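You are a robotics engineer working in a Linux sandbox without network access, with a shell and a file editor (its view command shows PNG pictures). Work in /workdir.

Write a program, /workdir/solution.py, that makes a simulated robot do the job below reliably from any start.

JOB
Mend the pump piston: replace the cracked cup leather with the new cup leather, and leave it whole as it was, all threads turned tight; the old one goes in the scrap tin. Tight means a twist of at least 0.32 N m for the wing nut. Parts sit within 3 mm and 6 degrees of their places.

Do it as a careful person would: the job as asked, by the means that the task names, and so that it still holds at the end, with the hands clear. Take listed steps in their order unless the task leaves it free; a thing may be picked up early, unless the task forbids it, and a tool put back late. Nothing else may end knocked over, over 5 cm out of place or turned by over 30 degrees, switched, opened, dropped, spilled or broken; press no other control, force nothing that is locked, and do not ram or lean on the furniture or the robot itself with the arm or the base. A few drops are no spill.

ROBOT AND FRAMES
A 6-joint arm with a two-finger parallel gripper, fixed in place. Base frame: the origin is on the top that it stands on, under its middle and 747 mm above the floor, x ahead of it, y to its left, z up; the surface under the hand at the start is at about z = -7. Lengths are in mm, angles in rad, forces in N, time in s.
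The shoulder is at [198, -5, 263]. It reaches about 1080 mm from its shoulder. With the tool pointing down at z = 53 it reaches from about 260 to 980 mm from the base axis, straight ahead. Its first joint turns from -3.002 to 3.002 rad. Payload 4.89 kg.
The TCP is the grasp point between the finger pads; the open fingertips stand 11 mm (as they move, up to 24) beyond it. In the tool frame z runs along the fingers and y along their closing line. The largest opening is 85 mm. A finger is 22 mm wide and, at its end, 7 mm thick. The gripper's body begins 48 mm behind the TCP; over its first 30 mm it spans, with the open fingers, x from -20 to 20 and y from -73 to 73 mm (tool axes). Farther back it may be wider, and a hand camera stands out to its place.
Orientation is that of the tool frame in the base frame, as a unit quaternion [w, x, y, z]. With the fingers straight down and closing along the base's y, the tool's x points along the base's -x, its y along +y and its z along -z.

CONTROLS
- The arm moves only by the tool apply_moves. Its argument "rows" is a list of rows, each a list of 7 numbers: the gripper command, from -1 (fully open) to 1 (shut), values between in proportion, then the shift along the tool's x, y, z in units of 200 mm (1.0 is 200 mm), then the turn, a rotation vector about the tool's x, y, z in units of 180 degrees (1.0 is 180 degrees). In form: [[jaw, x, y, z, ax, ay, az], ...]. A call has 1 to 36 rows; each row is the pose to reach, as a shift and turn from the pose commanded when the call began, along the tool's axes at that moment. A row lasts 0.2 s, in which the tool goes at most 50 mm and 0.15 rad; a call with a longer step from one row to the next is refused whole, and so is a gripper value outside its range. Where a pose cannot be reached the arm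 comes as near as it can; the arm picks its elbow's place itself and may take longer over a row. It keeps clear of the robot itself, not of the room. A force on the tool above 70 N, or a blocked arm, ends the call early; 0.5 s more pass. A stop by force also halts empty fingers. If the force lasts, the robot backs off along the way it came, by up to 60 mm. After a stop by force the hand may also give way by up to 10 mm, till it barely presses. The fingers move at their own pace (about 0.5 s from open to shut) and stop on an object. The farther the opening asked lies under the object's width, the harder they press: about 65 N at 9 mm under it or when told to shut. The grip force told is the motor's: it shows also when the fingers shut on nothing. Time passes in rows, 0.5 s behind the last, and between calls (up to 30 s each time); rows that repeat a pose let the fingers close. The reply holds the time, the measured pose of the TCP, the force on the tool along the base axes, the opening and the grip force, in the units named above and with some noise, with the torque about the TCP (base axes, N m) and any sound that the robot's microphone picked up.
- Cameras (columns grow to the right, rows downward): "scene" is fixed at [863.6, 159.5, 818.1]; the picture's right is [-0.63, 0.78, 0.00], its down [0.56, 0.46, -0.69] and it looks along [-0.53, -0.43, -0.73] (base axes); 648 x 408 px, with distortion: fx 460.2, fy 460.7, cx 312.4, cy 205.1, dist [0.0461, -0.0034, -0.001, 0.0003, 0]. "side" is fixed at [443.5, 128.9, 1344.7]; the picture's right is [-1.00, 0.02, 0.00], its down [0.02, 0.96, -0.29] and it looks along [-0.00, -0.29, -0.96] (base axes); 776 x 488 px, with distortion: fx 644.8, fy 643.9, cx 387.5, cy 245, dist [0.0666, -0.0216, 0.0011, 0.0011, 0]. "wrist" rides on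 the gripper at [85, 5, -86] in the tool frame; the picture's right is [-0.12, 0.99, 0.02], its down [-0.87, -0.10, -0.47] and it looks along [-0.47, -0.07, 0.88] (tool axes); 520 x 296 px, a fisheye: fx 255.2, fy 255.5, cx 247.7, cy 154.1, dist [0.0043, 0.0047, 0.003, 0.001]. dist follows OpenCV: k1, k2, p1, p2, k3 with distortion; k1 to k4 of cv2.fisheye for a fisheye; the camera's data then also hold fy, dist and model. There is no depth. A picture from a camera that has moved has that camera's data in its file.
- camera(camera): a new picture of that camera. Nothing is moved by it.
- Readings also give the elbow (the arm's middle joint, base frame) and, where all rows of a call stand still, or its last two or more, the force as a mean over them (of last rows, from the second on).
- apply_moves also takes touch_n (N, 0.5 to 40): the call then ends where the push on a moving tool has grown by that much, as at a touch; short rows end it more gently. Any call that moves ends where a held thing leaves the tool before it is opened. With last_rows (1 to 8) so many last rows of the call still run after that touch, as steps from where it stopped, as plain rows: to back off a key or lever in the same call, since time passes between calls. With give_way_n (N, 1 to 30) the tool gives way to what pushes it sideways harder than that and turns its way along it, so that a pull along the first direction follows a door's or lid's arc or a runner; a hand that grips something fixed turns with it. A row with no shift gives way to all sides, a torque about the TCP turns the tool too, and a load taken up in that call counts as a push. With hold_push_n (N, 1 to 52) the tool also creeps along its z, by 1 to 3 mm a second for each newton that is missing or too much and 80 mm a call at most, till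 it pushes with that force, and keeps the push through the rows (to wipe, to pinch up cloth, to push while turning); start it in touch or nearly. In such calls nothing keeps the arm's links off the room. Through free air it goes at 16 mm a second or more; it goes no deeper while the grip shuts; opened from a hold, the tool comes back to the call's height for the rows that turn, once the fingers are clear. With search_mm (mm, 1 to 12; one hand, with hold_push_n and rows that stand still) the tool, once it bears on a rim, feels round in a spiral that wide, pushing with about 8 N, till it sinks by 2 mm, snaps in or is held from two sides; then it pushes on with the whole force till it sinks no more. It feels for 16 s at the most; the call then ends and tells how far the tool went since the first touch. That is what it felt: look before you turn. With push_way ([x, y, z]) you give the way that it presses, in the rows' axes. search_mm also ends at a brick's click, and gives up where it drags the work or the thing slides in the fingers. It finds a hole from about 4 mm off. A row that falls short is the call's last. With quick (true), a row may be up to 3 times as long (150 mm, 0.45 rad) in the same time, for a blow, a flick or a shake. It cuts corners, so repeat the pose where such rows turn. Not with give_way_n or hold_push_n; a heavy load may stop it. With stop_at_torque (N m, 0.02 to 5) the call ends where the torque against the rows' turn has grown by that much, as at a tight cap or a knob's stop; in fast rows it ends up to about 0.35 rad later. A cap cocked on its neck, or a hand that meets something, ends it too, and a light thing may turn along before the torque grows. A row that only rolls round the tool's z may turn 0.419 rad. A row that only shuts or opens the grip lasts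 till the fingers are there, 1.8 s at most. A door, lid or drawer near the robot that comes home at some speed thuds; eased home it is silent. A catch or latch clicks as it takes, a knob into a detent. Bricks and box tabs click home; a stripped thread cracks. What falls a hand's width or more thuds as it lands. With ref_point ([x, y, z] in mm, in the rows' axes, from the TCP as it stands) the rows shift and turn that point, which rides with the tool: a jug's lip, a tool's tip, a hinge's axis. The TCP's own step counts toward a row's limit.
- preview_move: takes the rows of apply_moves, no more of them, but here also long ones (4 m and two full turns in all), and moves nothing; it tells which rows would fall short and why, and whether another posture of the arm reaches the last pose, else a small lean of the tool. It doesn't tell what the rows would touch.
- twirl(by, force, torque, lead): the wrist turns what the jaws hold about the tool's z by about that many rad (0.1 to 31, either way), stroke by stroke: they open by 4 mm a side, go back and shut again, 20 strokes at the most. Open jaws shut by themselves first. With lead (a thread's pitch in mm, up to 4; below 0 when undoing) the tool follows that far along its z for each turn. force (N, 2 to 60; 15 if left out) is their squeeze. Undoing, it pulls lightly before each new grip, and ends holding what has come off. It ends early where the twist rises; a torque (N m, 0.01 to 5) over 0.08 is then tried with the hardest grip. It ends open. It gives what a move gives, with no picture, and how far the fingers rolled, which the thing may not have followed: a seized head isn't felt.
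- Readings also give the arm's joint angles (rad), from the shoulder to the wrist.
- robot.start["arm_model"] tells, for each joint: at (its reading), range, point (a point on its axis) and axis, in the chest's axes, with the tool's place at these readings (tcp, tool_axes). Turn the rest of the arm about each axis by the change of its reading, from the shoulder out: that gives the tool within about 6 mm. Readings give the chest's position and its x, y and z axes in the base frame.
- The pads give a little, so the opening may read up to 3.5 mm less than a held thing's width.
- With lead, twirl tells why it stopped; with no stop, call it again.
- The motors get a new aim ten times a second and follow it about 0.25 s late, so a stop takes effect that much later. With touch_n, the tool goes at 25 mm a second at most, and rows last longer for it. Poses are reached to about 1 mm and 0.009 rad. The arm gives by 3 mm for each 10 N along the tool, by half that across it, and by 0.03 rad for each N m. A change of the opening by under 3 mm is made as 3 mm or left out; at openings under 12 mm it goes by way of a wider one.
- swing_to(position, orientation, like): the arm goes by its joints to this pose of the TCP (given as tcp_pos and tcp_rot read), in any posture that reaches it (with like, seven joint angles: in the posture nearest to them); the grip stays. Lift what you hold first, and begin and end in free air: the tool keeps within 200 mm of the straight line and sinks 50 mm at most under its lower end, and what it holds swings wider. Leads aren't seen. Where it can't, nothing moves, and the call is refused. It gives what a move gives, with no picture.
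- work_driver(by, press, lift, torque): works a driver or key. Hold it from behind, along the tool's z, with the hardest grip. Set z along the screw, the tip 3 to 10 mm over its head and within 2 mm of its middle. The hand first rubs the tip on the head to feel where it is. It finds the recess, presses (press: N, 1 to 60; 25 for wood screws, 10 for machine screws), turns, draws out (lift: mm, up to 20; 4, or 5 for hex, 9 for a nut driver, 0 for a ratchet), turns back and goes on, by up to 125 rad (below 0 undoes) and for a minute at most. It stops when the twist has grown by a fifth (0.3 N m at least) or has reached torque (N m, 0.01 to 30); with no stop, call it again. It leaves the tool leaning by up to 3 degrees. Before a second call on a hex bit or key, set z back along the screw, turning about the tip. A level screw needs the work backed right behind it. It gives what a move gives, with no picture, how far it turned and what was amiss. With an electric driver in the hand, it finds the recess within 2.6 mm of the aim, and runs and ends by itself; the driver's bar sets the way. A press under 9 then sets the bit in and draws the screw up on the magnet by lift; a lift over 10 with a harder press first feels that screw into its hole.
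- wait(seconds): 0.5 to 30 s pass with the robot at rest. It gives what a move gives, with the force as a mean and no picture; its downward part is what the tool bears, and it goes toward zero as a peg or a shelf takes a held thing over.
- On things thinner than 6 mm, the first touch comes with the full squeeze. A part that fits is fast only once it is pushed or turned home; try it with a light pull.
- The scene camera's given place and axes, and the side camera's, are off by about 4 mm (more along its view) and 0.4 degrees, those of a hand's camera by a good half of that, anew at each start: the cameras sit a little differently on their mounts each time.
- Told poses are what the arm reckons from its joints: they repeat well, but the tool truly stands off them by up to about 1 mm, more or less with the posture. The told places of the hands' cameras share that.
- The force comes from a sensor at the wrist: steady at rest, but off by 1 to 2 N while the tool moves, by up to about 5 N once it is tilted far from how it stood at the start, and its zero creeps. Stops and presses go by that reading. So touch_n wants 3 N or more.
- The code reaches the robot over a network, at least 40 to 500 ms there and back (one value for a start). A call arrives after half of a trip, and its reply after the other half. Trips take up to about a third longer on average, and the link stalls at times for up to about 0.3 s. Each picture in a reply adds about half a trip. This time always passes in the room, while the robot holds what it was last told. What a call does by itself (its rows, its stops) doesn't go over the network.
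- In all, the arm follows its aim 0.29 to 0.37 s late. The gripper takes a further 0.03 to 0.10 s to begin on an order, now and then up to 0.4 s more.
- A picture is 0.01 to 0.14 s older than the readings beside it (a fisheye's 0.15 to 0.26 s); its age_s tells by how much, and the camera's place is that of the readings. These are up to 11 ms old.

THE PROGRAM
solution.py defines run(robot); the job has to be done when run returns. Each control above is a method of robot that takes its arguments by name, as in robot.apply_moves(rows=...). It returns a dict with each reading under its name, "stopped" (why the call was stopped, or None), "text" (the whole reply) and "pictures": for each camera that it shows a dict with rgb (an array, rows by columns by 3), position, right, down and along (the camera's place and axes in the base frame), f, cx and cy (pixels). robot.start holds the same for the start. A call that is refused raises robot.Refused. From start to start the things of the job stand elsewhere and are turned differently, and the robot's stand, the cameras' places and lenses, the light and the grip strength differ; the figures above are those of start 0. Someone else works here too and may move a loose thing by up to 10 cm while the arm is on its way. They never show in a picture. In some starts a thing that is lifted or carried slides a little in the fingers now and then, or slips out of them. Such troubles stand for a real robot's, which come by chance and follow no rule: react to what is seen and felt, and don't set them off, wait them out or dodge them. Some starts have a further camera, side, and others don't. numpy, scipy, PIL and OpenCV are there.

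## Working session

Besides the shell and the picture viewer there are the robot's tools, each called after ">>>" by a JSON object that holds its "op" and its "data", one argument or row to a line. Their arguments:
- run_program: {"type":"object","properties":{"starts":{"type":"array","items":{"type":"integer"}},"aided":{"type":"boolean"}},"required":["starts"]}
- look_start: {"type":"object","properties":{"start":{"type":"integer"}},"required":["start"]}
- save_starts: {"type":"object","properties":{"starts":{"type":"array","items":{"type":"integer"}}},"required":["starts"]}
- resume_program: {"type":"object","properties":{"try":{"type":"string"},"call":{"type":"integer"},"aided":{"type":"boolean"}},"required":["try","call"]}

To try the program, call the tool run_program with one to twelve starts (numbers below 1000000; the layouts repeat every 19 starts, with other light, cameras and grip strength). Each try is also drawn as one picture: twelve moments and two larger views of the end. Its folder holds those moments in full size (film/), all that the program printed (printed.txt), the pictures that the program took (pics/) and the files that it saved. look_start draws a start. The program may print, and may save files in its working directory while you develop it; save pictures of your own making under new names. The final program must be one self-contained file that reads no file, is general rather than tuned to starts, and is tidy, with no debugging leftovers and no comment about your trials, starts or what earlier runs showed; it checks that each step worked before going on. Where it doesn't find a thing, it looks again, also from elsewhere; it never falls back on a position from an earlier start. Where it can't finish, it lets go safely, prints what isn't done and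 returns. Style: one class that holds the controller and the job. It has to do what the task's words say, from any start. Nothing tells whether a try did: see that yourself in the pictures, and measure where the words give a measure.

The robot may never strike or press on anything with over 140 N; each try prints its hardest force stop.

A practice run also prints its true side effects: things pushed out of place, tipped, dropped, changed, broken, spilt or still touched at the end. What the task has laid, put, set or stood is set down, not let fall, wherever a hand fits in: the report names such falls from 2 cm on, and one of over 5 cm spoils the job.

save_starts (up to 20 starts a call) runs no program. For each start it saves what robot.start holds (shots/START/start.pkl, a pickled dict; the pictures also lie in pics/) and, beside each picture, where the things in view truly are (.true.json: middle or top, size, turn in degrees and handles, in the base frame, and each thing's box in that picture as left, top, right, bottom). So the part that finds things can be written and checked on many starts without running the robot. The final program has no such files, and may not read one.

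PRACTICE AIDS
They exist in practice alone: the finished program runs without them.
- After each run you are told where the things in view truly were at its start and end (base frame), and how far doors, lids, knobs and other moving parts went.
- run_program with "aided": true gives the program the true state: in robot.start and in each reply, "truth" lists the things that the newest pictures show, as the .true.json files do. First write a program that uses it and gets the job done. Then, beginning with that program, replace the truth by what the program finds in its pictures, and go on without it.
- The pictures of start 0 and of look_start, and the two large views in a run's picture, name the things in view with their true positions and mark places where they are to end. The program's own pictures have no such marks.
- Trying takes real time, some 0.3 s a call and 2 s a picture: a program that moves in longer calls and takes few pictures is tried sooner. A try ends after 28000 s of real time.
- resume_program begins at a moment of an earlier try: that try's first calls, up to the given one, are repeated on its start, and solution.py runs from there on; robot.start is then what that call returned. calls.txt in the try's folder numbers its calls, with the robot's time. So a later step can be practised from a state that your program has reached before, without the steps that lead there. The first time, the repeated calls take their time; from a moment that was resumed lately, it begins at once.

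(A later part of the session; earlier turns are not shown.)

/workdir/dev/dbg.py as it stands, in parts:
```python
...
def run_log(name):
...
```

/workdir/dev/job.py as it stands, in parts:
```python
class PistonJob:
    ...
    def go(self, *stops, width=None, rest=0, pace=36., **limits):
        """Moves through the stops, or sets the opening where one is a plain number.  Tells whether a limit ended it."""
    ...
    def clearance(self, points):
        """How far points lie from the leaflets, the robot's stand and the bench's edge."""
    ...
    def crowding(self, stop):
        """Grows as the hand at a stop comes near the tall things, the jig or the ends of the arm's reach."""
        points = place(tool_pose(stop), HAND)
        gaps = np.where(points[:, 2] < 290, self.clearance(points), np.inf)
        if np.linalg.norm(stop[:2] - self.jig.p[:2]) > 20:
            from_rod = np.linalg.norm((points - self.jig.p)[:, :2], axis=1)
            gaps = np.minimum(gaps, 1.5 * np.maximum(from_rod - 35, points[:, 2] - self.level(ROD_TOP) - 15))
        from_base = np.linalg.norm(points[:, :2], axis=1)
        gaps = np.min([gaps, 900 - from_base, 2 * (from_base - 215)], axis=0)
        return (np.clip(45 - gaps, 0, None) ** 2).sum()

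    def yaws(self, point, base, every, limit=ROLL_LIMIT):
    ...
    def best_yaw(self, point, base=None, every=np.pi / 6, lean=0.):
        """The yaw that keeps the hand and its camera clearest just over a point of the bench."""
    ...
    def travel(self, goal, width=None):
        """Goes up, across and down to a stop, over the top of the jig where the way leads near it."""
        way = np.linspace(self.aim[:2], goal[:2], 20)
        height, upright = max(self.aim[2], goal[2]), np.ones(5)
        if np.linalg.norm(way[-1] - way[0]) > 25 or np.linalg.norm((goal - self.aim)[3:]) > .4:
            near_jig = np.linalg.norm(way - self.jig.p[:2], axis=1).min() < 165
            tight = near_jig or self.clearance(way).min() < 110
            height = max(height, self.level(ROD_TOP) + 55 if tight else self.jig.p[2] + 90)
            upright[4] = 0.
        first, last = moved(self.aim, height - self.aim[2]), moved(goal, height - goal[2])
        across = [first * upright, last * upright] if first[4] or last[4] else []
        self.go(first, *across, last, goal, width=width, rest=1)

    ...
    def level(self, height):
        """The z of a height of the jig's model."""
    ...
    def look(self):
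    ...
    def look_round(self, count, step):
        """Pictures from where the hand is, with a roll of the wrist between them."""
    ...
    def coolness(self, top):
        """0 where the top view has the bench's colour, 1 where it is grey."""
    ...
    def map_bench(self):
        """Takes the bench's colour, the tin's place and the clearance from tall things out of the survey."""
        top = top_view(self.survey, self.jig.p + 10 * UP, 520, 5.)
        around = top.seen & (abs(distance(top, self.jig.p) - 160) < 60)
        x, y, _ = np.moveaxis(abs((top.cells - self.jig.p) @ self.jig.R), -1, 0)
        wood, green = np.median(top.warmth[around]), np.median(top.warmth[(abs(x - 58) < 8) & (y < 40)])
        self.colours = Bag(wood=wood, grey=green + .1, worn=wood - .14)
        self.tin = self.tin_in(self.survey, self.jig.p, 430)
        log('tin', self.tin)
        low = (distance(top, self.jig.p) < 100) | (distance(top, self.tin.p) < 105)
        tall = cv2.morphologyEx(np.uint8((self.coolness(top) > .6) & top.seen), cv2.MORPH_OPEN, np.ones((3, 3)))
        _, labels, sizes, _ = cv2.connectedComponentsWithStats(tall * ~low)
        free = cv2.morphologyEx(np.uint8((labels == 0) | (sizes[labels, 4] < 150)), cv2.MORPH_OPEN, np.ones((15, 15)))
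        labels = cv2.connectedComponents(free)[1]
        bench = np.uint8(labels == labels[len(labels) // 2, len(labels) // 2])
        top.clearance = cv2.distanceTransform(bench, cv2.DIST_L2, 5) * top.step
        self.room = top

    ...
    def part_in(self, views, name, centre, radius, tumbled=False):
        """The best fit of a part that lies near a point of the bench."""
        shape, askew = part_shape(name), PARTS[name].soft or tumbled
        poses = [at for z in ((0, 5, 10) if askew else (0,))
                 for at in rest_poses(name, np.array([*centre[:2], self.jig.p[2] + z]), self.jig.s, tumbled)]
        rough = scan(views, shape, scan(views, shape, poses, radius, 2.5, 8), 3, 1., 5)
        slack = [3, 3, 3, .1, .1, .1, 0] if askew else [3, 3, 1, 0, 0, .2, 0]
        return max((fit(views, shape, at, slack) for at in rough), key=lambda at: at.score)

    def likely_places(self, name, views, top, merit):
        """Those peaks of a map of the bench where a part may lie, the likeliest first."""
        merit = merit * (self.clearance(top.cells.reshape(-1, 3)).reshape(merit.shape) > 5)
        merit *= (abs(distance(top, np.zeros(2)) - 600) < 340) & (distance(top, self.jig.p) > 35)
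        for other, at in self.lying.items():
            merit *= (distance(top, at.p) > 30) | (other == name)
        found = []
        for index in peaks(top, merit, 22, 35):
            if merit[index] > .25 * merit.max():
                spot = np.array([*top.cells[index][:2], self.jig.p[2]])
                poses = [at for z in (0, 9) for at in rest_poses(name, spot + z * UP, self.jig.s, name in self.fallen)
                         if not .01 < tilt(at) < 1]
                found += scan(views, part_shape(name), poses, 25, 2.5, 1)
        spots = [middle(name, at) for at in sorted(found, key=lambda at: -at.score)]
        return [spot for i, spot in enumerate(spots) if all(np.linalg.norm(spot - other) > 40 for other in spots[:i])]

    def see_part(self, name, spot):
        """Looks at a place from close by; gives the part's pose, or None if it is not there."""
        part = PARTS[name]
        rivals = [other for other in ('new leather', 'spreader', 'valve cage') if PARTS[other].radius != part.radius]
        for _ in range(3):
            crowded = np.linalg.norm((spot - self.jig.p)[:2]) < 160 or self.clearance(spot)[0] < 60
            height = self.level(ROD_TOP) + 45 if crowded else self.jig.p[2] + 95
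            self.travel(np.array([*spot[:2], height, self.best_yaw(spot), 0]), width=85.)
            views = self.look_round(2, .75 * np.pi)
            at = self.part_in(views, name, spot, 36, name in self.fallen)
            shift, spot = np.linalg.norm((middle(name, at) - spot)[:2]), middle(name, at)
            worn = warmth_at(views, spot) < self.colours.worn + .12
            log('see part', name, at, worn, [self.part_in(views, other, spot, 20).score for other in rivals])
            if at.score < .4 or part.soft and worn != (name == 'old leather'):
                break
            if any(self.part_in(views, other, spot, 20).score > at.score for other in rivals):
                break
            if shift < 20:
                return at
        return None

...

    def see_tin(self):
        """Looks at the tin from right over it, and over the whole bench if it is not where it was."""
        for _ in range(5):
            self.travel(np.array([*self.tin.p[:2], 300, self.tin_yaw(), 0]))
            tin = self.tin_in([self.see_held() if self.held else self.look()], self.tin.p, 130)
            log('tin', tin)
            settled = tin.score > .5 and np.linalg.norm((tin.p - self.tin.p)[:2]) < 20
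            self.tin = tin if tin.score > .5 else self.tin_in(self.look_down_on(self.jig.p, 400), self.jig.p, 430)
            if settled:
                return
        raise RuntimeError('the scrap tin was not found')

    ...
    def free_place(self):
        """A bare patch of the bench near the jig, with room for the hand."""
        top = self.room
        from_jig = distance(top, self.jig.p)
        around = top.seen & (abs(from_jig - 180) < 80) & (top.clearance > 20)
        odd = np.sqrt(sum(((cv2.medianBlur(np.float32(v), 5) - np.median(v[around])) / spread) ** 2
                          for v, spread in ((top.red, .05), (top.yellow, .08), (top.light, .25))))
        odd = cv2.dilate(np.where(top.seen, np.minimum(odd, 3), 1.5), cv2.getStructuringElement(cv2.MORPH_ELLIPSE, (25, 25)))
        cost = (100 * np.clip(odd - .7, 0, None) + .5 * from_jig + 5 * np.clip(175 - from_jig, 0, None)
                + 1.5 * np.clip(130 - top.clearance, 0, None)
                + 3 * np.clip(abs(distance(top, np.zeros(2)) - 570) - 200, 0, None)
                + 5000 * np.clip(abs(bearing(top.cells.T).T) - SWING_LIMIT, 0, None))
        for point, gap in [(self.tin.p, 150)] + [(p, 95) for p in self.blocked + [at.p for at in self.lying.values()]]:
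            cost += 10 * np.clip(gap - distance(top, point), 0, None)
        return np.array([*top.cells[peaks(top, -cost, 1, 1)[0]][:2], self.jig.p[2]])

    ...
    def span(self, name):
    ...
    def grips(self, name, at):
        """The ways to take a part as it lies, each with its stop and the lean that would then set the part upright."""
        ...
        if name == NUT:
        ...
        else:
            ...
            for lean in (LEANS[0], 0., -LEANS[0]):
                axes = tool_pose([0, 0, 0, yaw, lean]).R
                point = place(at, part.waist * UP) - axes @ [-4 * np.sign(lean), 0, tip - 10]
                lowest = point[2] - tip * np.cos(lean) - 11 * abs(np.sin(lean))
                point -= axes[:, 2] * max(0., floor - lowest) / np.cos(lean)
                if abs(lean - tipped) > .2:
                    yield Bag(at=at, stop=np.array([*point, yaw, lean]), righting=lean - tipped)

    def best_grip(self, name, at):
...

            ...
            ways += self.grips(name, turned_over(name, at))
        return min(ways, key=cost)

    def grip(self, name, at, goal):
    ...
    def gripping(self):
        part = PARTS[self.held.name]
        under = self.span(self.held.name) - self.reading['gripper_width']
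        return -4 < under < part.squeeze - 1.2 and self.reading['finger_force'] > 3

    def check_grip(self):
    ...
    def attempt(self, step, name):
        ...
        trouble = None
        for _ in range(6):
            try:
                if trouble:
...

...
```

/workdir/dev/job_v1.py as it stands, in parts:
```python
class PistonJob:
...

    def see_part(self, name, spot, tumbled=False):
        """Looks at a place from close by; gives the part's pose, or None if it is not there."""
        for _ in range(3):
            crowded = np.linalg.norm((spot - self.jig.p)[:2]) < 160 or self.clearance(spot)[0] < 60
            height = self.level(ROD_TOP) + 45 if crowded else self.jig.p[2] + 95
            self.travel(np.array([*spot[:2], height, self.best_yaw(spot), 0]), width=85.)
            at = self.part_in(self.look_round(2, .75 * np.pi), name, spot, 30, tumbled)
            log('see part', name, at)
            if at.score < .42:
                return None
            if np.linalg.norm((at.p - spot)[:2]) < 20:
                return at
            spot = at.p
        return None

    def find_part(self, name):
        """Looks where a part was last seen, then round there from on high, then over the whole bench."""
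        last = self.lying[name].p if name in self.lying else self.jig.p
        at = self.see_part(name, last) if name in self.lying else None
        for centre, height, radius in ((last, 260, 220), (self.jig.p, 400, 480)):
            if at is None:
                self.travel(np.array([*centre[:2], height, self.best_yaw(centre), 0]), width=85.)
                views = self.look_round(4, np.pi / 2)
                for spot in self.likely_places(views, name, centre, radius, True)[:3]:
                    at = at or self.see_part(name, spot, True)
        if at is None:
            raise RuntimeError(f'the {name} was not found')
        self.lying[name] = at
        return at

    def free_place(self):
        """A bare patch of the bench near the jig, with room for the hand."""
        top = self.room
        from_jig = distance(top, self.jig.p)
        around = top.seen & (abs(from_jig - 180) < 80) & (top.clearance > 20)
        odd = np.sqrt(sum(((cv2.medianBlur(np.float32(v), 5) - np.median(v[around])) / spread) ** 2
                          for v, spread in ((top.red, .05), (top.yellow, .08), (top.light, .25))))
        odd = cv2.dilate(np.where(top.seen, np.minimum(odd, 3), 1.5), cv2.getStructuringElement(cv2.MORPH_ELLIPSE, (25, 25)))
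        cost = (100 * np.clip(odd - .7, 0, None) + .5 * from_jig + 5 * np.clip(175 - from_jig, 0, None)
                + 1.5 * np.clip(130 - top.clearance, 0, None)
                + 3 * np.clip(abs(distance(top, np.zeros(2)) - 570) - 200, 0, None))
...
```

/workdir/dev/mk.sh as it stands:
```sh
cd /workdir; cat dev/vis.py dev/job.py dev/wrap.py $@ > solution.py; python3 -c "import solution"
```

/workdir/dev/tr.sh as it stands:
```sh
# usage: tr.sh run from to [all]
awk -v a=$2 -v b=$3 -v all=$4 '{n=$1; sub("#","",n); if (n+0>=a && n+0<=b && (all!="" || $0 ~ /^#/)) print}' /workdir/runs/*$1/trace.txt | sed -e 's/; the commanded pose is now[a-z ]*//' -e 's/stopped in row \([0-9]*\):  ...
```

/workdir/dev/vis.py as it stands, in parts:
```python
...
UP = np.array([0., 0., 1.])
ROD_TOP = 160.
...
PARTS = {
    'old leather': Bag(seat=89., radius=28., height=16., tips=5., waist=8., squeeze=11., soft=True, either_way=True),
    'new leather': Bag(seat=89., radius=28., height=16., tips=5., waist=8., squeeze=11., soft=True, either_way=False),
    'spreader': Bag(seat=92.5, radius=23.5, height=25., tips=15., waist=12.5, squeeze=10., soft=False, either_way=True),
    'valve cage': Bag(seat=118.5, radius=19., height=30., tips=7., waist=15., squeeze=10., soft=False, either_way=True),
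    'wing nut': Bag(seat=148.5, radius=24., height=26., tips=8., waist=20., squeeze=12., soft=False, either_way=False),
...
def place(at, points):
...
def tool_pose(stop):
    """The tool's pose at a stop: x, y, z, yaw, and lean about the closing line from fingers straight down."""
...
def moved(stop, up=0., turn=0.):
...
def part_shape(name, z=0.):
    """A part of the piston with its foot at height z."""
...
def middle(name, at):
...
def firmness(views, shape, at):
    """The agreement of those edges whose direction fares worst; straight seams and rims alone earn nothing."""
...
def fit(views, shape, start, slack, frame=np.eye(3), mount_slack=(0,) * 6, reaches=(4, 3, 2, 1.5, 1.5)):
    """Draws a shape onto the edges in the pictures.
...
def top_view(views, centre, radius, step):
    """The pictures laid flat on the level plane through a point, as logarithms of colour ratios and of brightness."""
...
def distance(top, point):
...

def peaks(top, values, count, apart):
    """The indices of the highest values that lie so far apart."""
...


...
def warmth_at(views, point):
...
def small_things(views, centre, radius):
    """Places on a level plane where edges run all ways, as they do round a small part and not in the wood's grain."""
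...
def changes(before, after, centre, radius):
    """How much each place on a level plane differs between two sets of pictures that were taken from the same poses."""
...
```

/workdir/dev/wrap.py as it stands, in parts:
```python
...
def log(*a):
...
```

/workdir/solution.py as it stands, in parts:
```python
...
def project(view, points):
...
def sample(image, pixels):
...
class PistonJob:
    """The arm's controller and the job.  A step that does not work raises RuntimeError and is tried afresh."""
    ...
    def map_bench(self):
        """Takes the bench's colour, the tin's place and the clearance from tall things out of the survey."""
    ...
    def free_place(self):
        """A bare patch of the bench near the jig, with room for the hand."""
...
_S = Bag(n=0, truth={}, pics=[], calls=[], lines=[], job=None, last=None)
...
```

View /tmp/a.png

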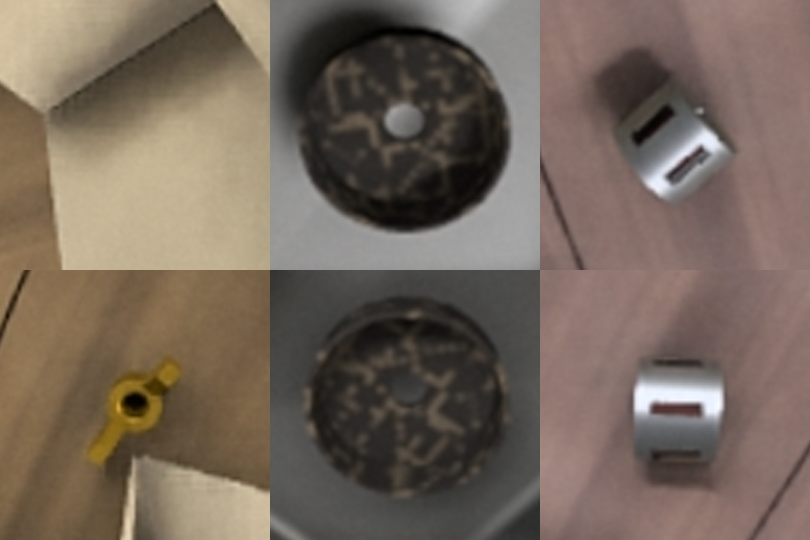

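```bash
cd /workdir && W=130 sh dev/tr.sh 032_start98 99 108 all | grep -v "^#"; cat > dev/t18.py <<'EOF'
import sys; sys.path.insert(0,'/workdir/dev')
from dbg import *
L=run_log(sys.argv[1]); ims=[e['pic']['rgb'] for e in L if e['n'] in map(int,sys.argv[2:])]
if len(ims)%2: ims.append(ims[-1]*0)
cv2.imwrite('/tmp/a.png',np.vstack([np.hstack(ims[i:i+2]) for i in range(0,len(ims),2)])[...,::-1])
EOF
python3 dev/t18.py 032_start98 96 98 100 102 104 106
```

```text
   99 t233 travel r7 p[228.5 -492.3 399.9] y29.2 j-2.01 F[-0.10 -0.04 0.20] T[-0.05 0.01 0.01] w84.9 g0  
   101 t246 travel r21 p[692.4 -524.0 200.4] y-30.9 j-0.32 F[0.30 -0.20 0.20] T[0.01 0.05 -0.01] w84.9 g0  
   103 t249 look_round r8 p[692.3 -524.0 200.3] y-165.7 j2.04 F[0.00 -0.20 0.00] T[-0.01 -0.01 0.00] w84.9 g0  
   105 t260 travel r19 p[137.1 -599.4 200.5] y-195.7 j1.75 F[0.10 0.10 -0.10] T[-0.01 0.01 0.01] w84.9 g0  
   107 t263 look_round r8 p[137.3 -599.2 200.5] y-60.8 j-0.61 F[0.10 0.30 0.40] T[-0.04 -0.02 0.00] w84.9 g0  
```

View /tmp/a.png

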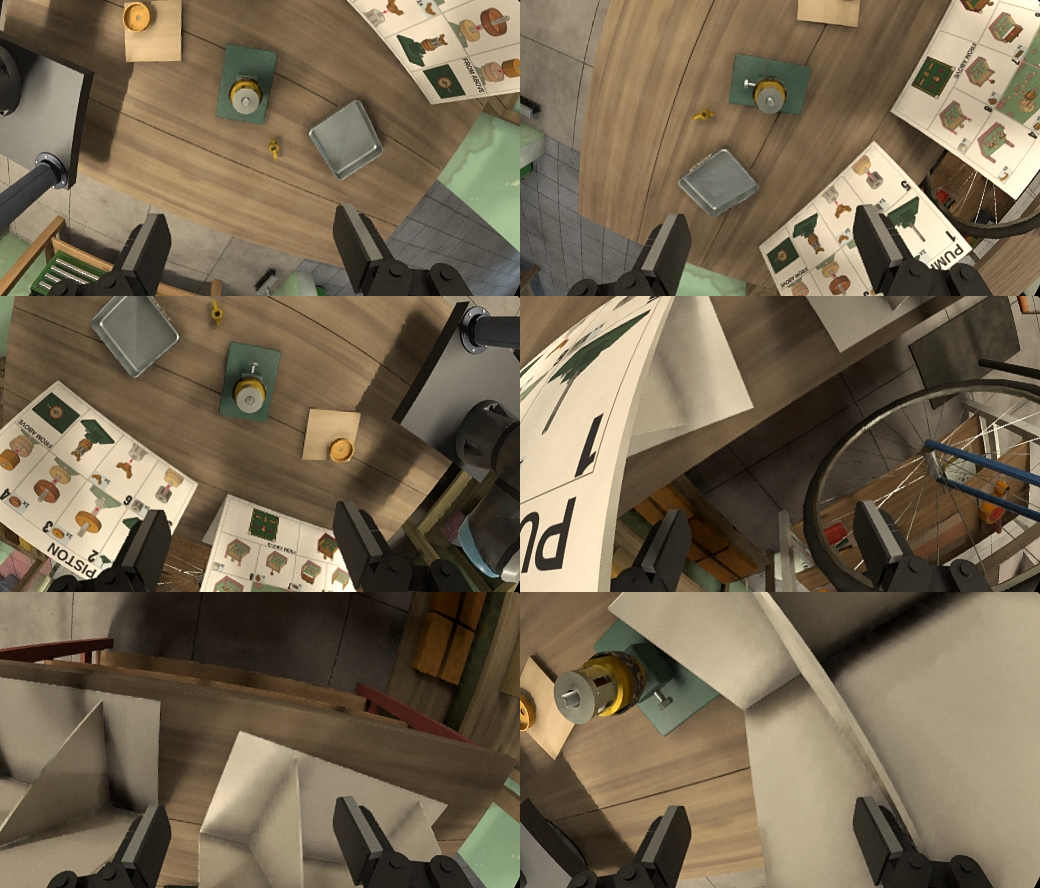

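```bash
cd /workdir && cat > dev/t19.py <<'EOF'
import sys,os; sys.path.insert(0,'/workdir'); sys.path.insert(0,'/workdir/dev')
import solution as S, pickle, glob, numpy as np, cv2
from types import SimpleNamespace as Bag
def load(r):
    d=glob.glob(f'/workdir/runs/*{r}')[-1]
    f=sorted(glob.glob(d+'/state_*.pkl'),key=lambda f:int(f.split('_')[-1][:-4]))[1]
    st=pickle.load(open(f,'rb'))
    for v in st['survey']: v.rgb=v.rgb.astype(np.float32); v.clear=v.clear.astype(np.float32)
    j=S.PistonJob.__new__(S.PistonJob); vars(j).update(st); return j
def rgb_top(j,top):
    rgb=0;c=0
    for v in j.survey:
        px=S.project(v,top.cells); s=S.sample(v.clear,px)>.99; rgb=rgb+S.sample(v.rgb,px)*s[...,None]; c=c+s
    return (rgb/np.maximum(c,1)[...,None])
if __name__=='__main__':
    ims=[]
    for r in sys.argv[1:]:
        j=load(r); S._S.job=j; j.map_bench(); top=j.room
        im=rgb_top(j,top); im[top.clearance<1]=im[top.clearance<1]*[1,.5,.5]+[40,0,0]
        im=np.ascontiguousarray(im.clip(0,255).astype(np.uint8))
        for k in range(3):
            p=j.free_place(); j.lying[str(k)]=Bag(p=p)
        for n,a in j.lying.items():
            cv2.circle(im,tuple(((a.p[:2]-top.cells[0,0,:2])/5).astype(int).tolist()),5,(0,255,0) if len(n)>1 else (0,0,255),1)
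        cv2.putText(im,r.split('start')[-1],(2,12),0,.4,(255,255,255))
        ims.append(im)
    while len(ims)%6: ims.append(ims[0]*0)
    cv2.imwrite('/tmp/a.png',np.vstack([np.hstack(ims[i:i+6]) for i in range(0,len(ims),6)])[...,::-1])
EOF
ls -d runs/0{18,19,20,27,30,32}* | sed 's/runs\///' | tr '\n' ' '; python3 dev/t19.py 032_start95 032_start96 032_start97 032_start98 030_start83 030_start85 030_start87 027_start79 027_start86 027_start88 020_start78 020_start81
```

```text
018_start76 018_start77 019_start78 019_start79 019_start80 019_start81 019_start82 019_start83 019_start84 019_start85 019_start86 019_start87 019_start88 019_start92 020_start78 020_start79 020_start81 020_start85 027_start79 027_start83 027_start85 027_start86 027_start87 027_start88 030_start83 030_start85 030_start87 032_start95 032_start96 032_start97 032_start98 
```

View /tmp/a.png

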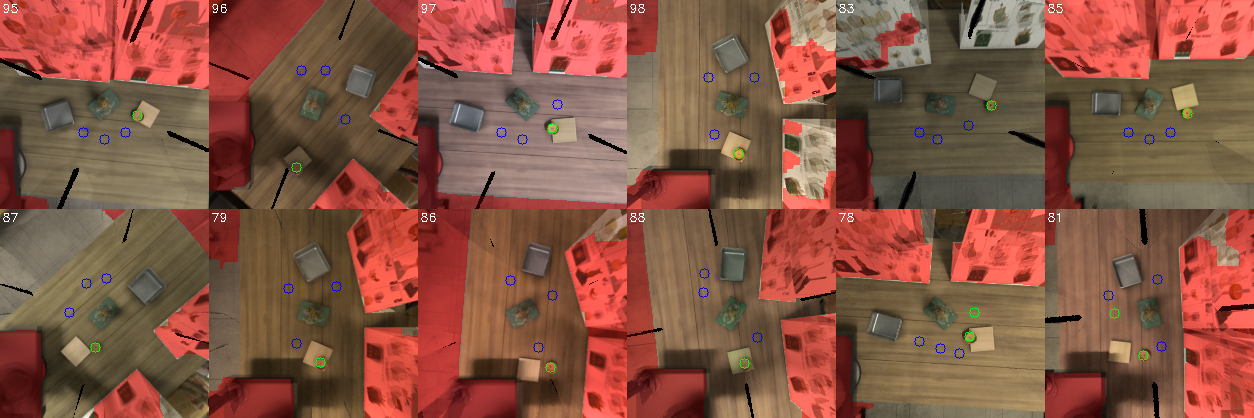

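```bash
cd /workdir && cat dev/data.py | head -30; cat > dev/t20.py <<'EOF'
from t19 import *
rows=[]
for r in sys.argv[1:]:
    j=load(r); top=S.top_view(j.survey,j.jig.p+0*S.UP,520,5.)
    around=top.seen&(abs(S.distance(top,j.jig.p)-160)<60)
    tops=[S.top_view([v],j.jig.p,520,5.) for v in j.survey]
    L=np.array([np.where(t.seen,t.light,np.nan) for t in tops])
    hp=np.array([np.where(cv2.erode(np.uint8(t.seen),np.ones((7,7)))>0,t.light-cv2.GaussianBlur(t.light,(0,0),2),np.nan) for t in tops])
    dis=cv2.GaussianBlur(np.nan_to_num(np.nanmax(hp,0)-np.nanmin(hp,0)),(0,0),2)
    g=lambda a,k:np.repeat((128+k*(a-np.median(a[around]))).clip(0,255)[...,None],3,2)
    rows.append(np.hstack([rgb_top(j,top),g(top.red,500),g(top.yellow,400),g(top.light,120),g(dis,600)]))
cv2.imwrite('/tmp/a.png',np.vstack(rows).astype(np.uint8)[...,::-1])
EOF
cd dev; python3 t20.py 032_start98 030_start83 030_start87 032_start96 032_start97 2>/dev/null
```

```text
import pickle,glob,numpy as np,cv2,sys
sys.path.insert(0,'/workdir/dev')
from mont import montage
def logs():
    out={}
    for d in sorted(glob.glob('/workdir/runs/01[67]_start*')):
        out[int(d.split('start')[1])]=pickle.load(open(d+'/log.pkl','rb'))
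    return out
```

View /tmp/a.png

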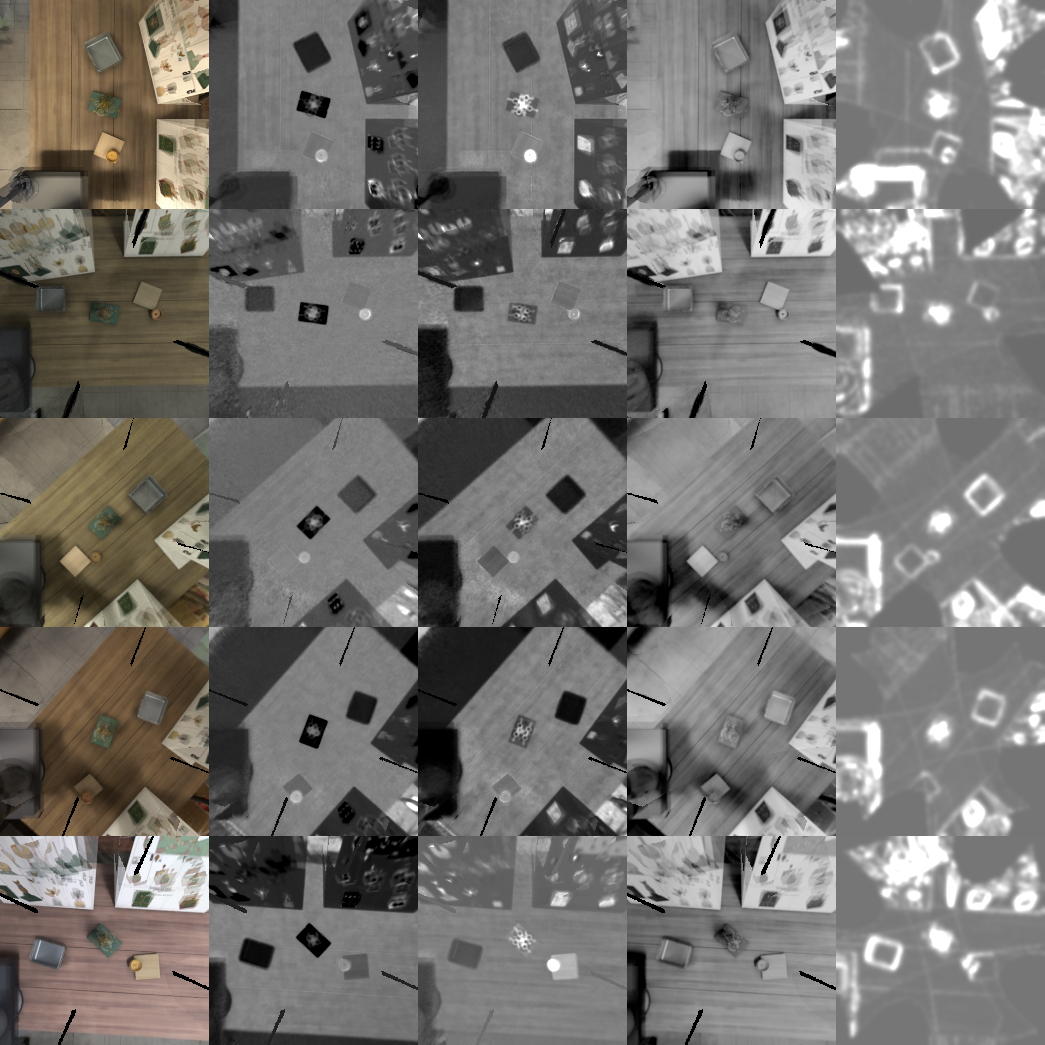

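```bash
cd /workdir && cat > dev/t21.py <<'EOF'
from t19 import *
from dbg import run_log
for r in sys.argv[1:]:
    try: j=load(r)
    except Exception as e: print(r,e); continue
    top=S.top_view(j.survey,j.jig.p+10*S.UP,520,5.)
    around=top.seen&(abs(S.distance(top,j.jig.p)-160)<60)
    x, y, _ = np.moveaxis(abs((top.cells - j.jig.p) @ j.jig.R), -1, 0)
    wood,green=np.median(top.warmth[around]),np.median(top.warmth[(abs(x - 58) < 8) & (y < 40)])
    br=top.seen&(top.light>np.percentile(top.light[top.seen],93))
    T=run_log(r)[-1]['truth']; b=T.get('spares board')
    board=np.percentile(top.warmth[S.distance(top,np.array(b['centre']))<42],25) if b else np.nan
    print(r[-2:],'wood %.2f sd %.3f | thr %.2f paper %.2f (75%% %.2f) board %.2f'%(wood,1.48*np.median(abs(top.warmth[around]-wood)),-.6*max(wood-green-.1,.15),np.median(top.warmth[br])-wood,np.percentile(top.warmth[br],75)-wood,board-wood))
EOF
cd dev; python3 t21.py 032_start9{5,6,7,8} 030_start8{3,5,7} 027_start{79,86,88} 020_start{78,81} 019_start{80,82,84,92} 018_start7{6,7}
```

```text
95 wood 0.20 sd 0.015 | thr -0.13 paper -0.16 (75% -0.15) board 0.03
96 wood 0.36 sd 0.011 | thr -0.20 paper -0.26 (75% -0.25) board -0.07
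97 wood 0.20 sd 0.011 | thr -0.17 paper -0.22 (75% -0.22) board -0.04
98 wood 0.32 sd 0.010 | thr -0.17 paper -0.17 (75% -0.17) board -0.03
83 wood 0.20 sd 0.010 | thr -0.17 paper -0.17 (75% -0.17) board -0.04
85 wood 0.28 sd 0.012 | thr -0.16 paper -0.20 (75% -0.19) board -0.02
87 wood 0.25 sd 0.011 | thr -0.15 paper -0.18 (75% -0.18) board -0.03
79 wood 0.43 sd 0.013 | thr -0.19 paper -0.25 (75% -0.25) board -0.05
86 wood 0.55 sd 0.014 | thr -0.25 paper -0.32 (75% -0.32) board -0.17
88 wood 0.34 sd 0.013 | thr -0.24 paper -0.30 (75% -0.30) board -0.15
78 wood 0.32 sd 0.011 | thr -0.18 paper -0.21 (75% -0.21) board -0.05
81 wood 0.42 sd 0.016 | thr -0.24 paper -0.27 (75% -0.27) board -0.10
80 wood 0.34 sd 0.010 | thr -0.14 paper -0.23 (75% -0.21) board -0.02
82 wood 0.36 sd 0.016 | thr -0.18 paper -0.24 (75% -0.24) board nan
84 wood 0.36 sd 0.014 | thr -0.19 paper -0.34 (75% -0.32) board 0.00
92 wood 0.33 sd 0.013 | thr -0.21 paper -0.32 (75% -0.30) board -0.14
76 wood 0.17 sd 0.017 | thr -0.17 paper -0.17 (75% -0.17) board -0.02
77 wood 0.39 sd 0.012 | thr -0.17 paper -0.22 (75% -0.21) board 0.04
```

```bash
cd /workdir && python3 - <<'EOF'
j=open('dev/job.py').read()
def rep(a,b,cnt=1):
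    global j
    assert j.count(a)==cnt,(a,j.count(a))
    j=j.replace(a,b)
rep("""        tall = cv2.morphologyEx(np.uint8((self.coolness(top) > .6) & top.seen), cv2.MORPH_OPEN, np.ones((3, 3)))
        _, labels, sizes, _ = cv2.connectedComponentsWithStats(tall * ~low)
        free = cv2.morphologyEx(np.uint8((labels == 0) | (sizes[labels, 4] < 150)), cv2.MORPH_OPEN, np.ones((15, 15)))
""","""        paper = np.median(top.warmth[top.light >= np.percentile(top.light, 93)])
        tall = np.uint8((top.warmth < min(paper + .07, wood - .07)) & top.seen & ~low)
        _, labels, sizes, _ = cv2.connectedComponentsWithStats(cv2.morphologyEx(tall, cv2.MORPH_OPEN, disk(3)))
        free = cv2.morphologyEx(np.uint8((labels == 0) | (sizes[labels, 4] < 500)), cv2.MORPH_OPEN, disk(33))
""")
rep("""        odd = cv2.dilate(np.where(top.seen, np.minimum(odd, 3), 1.5), cv2.getStructuringElement(cv2.MORPH_ELLIPSE, (25, 25)))
""","""        odd = cv2.dilate(np.where(top.seen, np.minimum(odd, 3), 1.5), disk(25))
""")
# travel
rep("""            near_jig = np.linalg.norm(way - self.jig.p[:2], axis=1).min() < 165
            tight = near_jig or self.clearance(way).min() < 110
            height = max(height, self.level(ROD_TOP) + 55 if tight else self.jig.p[2] + 90)
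            upright[4] = 0.
        first, last = moved(self.aim, height - self.aim[2]), moved(goal, height - goal[2])
""","""            room = min(np.linalg.norm(way - self.jig.p[:2], axis=1).min() - 55, self.clearance(way).min())
            height = self.jig.p[2] + 90 if room > 110 else self.level(ROD_TOP) + 55
            height, upright[4] = max(height, goal[2], 0. if self.clearance(way).all() else 330.), 0.
        first, last = moved(self.aim, max(0., height - self.aim[2])), moved(goal, height - goal[2])
""")
rep("""over the top of the jig where the way leads near it.""","""over the top of whatever stands near the way.""")
rep("""        return (np.clip(45 - gaps, 0, None) ** 2).sum()
""","""        wrist = np.linalg.norm(place(tool_pose(stop), -330 * UP)[:2])
        return (np.clip(45 - gaps, 0, None) ** 2).sum() + 3 * max(0., 345 - wrist) ** 2
""")
# grips
rep("""                axes = tool_pose([0, 0, 0, yaw, lean]).R
                point = place(at, part.waist * UP) - axes @ [-4 * np.sign(lean), 0, tip - 10]
                lowest = point[2] - tip * np.cos(lean) - 11 * abs(np.sin(lean))
                point -= axes[:, 2] * max(0., floor - lowest) / np.cos(lean)
""","""                point = place(at, part.waist * UP) - (tip - 10) * tool_pose([0, 0, 0, yaw, lean]).R[:, 2]
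                point[2] = max(point[2], floor + tip * np.cos(lean) + 11 * abs(np.sin(lean)))
""")
rep("""        return min(ways, key=cost)
""","""        way = min(ways, key=cost)
        if self.crowding(way.stop) > 15000:
            raise RuntimeError(f'there is no room for the hand at the {name}')
        return way
""")
rep("""        under = self.span(self.held.name) - self.reading['gripper_width']
        return -4 < under < part.squeeze - 1.2 and self.reading['finger_force'] > 3
""","""        if self.reading['finger_force'] <= 3:
            self.go(rest=3)
        under = self.span(self.held.name) - self.reading['gripper_width']
        return -4 < under < part.squeeze - 1.2 and self.reading['finger_force'] > 3
""")
# search
rep("""        return max((fit(views, shape, at, slack) for at in rough), key=lambda at: at.score)

    def likely""","""        fits = [fit(views, shape, at, slack) for at in rough]
        return max(fits, key=lambda at: at.score + firmness(views, shape, at))

    def likely""")
a=j.index("    def see_part(self"); b=j.index("    def see_tin(self")
j=j[:a]+'''    def see_part(self, name, spot, tumbled=False):
        """Looks at a place from close by; gives the part's pose, or None if it is not there."""
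        part = PARTS[name]
        rivals = [other for other in ('new leather', 'spreader', 'valve cage') if PARTS[other].radius != part.radius]
        for _ in range(3):
            crowded = np.linalg.norm((spot - self.jig.p)[:2]) < 160 or self.clearance(spot)[0] < 60
            height = self.level(ROD_TOP) + 45 if crowded else self.jig.p[2] + 95
            self.travel(np.array([*spot[:2], height, self.best_yaw(spot), 0]), width=85.)
            views = self.look_round(2, .75 * np.pi)
            at = self.part_in(views, name, spot, 30, tumbled)
            shift, spot = np.linalg.norm((middle(name, at) - spot)[:2]), middle(name, at)
            worn = warmth_at(views, spot) < self.colours.worn + .12
            log('see part', name, at, firmness(views, part_shape(name), at), worn, [self.part_in(views, other, spot, 20).score for other in rivals])
            if (firmness(views, part_shape(name), at) < .3 or part.soft and worn != (name == 'old leather')
                    or any(self.part_in(views, other, spot, 20).score > at.score for other in rivals)):
                break
            if shift < 20:
                return at
        return None

    def sightings(self, name):
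        """Looks where a part was last seen, then where the bench has changed since the survey, then at any small thing."""
        if name in self.lying:
            yield self.see_part(name, self.lying[name].p)
        views, centre = [], self.jig.p + 12 * UP
        for old in self.survey:
            self.travel(old.stop, width=85.)
            views.append(self.look())
        for spot in self.likely_places(name, views, *changes(self.survey, views, centre, 500))[:4]:
            yield self.see_part(name, spot, name in self.fallen)
        for spot in self.likely_places(name, views, *small_things(views, centre, 480))[:3]:
            yield self.see_part(name, spot)

    def find_part(self, name):
        for at in self.sightings(name):
            if at:
                self.lying[name] = at
                return at
        raise RuntimeError(f'the {name} was not found')

'''+j[b:]
rep("""        for other, at in self.lying.items():
            merit *= (distance(top, at.p) > 30) | (other == name)
        found = []
""","""        found = []
""")
rep("""        return [spot for i, spot in enumerate(spots) if all(np.linalg.norm(spot - other) > 40 for other in spots[:i])]
""","""        spots = [spot for i, spot in enumerate(spots) if all(np.linalg.norm(spot - other) > 40 for other in spots[:i])]
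        taken = [at.p for other, at in self.lying.items() if other != name]
        return sorted(spots, key=lambda spot: any(np.linalg.norm((spot - other)[:2]) < 25 for other in taken))
""")
rep("merit[index] > .25 * merit.max()","merit[index] > .15 * merit.max()")
rep("        for _ in range(6):\n            try:","        for _ in range(8):\n            try:")
open('dev/job.py','w').write(j)
v=open('dev/vis.py').read()
v=v.replace("tips=15., waist=12.5","tips=15., waist=17.").replace("tips=7., waist=15.","tips=7., waist=18.").replace("waist=8.","waist=9.")
v=v.replace('''def peaks(top,''','''def disk(size):
    return cv2.getStructuringElement(cv2.MORPH_ELLIPSE, (size, size))


def peaks(top,''')
open('dev/vis.py','w').write(v)
EOF
sh dev/mk.sh; cd dev; python3 t19.py 032_start9{5,6,7,8} 030_start8{3,5,7} 027_start{79,86,88} 020_start{78,81} 019_start{80,82,84,92} 018_start7{6,7}
```

```text
(no output)
```

View /tmp/a.png

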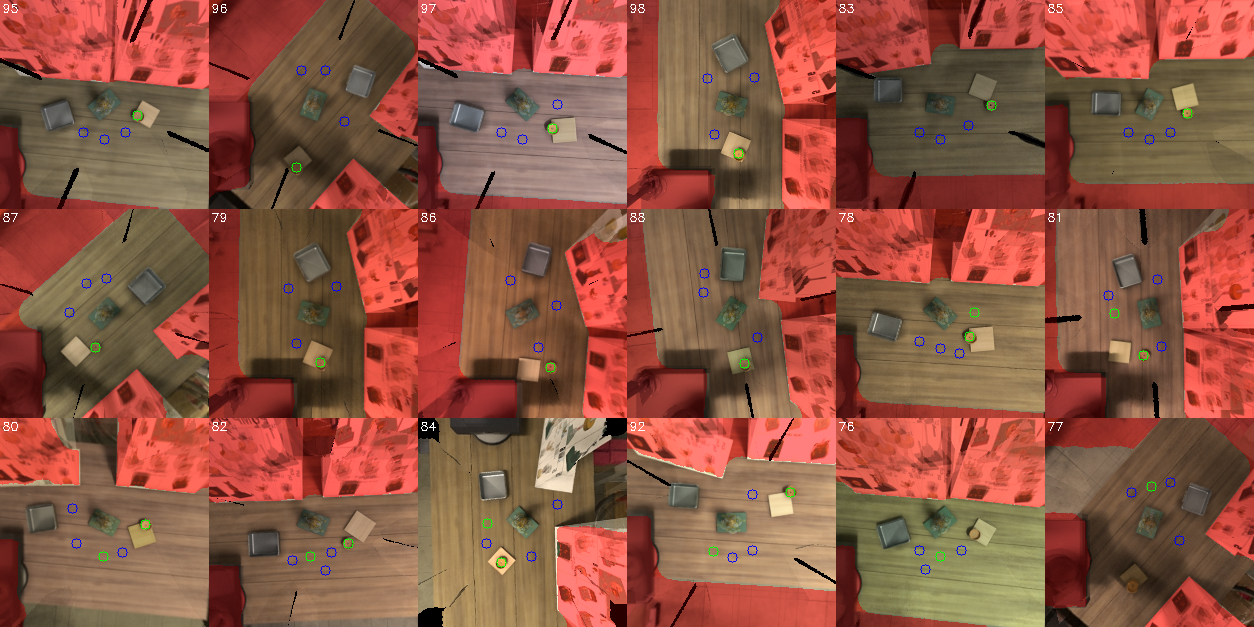

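```bash
cd /workdir && python3 - <<'EOF'
j=open('dev/job.py').read()
a="""        paper = np.median(top.warmth[top.light >= np.percentile(top.light, 93)])
        tall = np.uint8((top.warmth < min(paper + .07, wood - .07)) & top.seen & ~low)
"""
b="""        light = top.light * (top.light < np.log(225))
        paper = np.median(top.warmth[light >= np.percentile(light, 95)])
        tall = np.uint8((top.warmth < np.clip(paper + .07, .4 * wood + .6 * grey, wood - .08)) & top.seen & ~low)
"""
assert a in j
j=j.replace(a,b)
a="""        wood, green = np.median(top.warmth[around]), np.median(top.warmth[(abs(x - 58) < 8) & (y < 40)])
        self.colours = Bag(wood=wood, grey=green + .1, worn=wood - .14)
"""
b="""        wood, grey = np.median(top.warmth[around]), np.median(top.warmth[(abs(x - 58) < 8) & (y < 40)]) + .1
        self.colours = Bag(wood=wood, grey=grey, worn=wood - .14)
"""
assert a in j
j=j.replace(a,b)
open('dev/job.py','w').write(j)
EOF
sh dev/mk.sh; cd dev; cat t12.py | head -40
```

```text
from dbg import *
# squash + presence tests
ims=[]
for r in ('018_start76','018_start77'):
    l=run_log(r)
    es=[e for e in l if 'see_jig' in e['by']]
    for k in range(0,8,2):
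        vs=[W(e) for e in es[k:k+2]]; e=es[k]; st=e['stack']
        print(st[-1],round(evidence(vs,jig_shape(st),e['jig'])),round(evidence(vs,jig_shape(st[:-1]),e['jig'])), match(vs,[ring(0,24,88.9,89)],e['jig']))
    for e in [e for e in l if 'see_held' in e['by'] and 'leather' in e['held'].name]:
        v=W(e); at=compose(v.tool,pose(e['held'].at.p,np.diag([-1,1,-1.]),e['held'].at.s)); s0=at.s; res=[]
        for kx in (1,1.02,1.04,1.06):
            for dw in (-1,0,1,2):
                at.s=s0*np.array([kx,(e['width']+dw)/56/s0,1])
                f=fit([v],part_shape('new leather'),at,[1.5,.5,1,.01,.03,0,0],v.tool.R); res.append((round(f.score,2),kx,dw,relative(v.tool,f).p.round(1),f))
        res.sort(key=lambda r:-r[0]); print(e['width'],[r[:4] for r in res[:3]])
        ims.append(draw(v,[(part_shape('new leather'),res[0][-1])],4,55))
montage(ims,4,'my/m.png')
```

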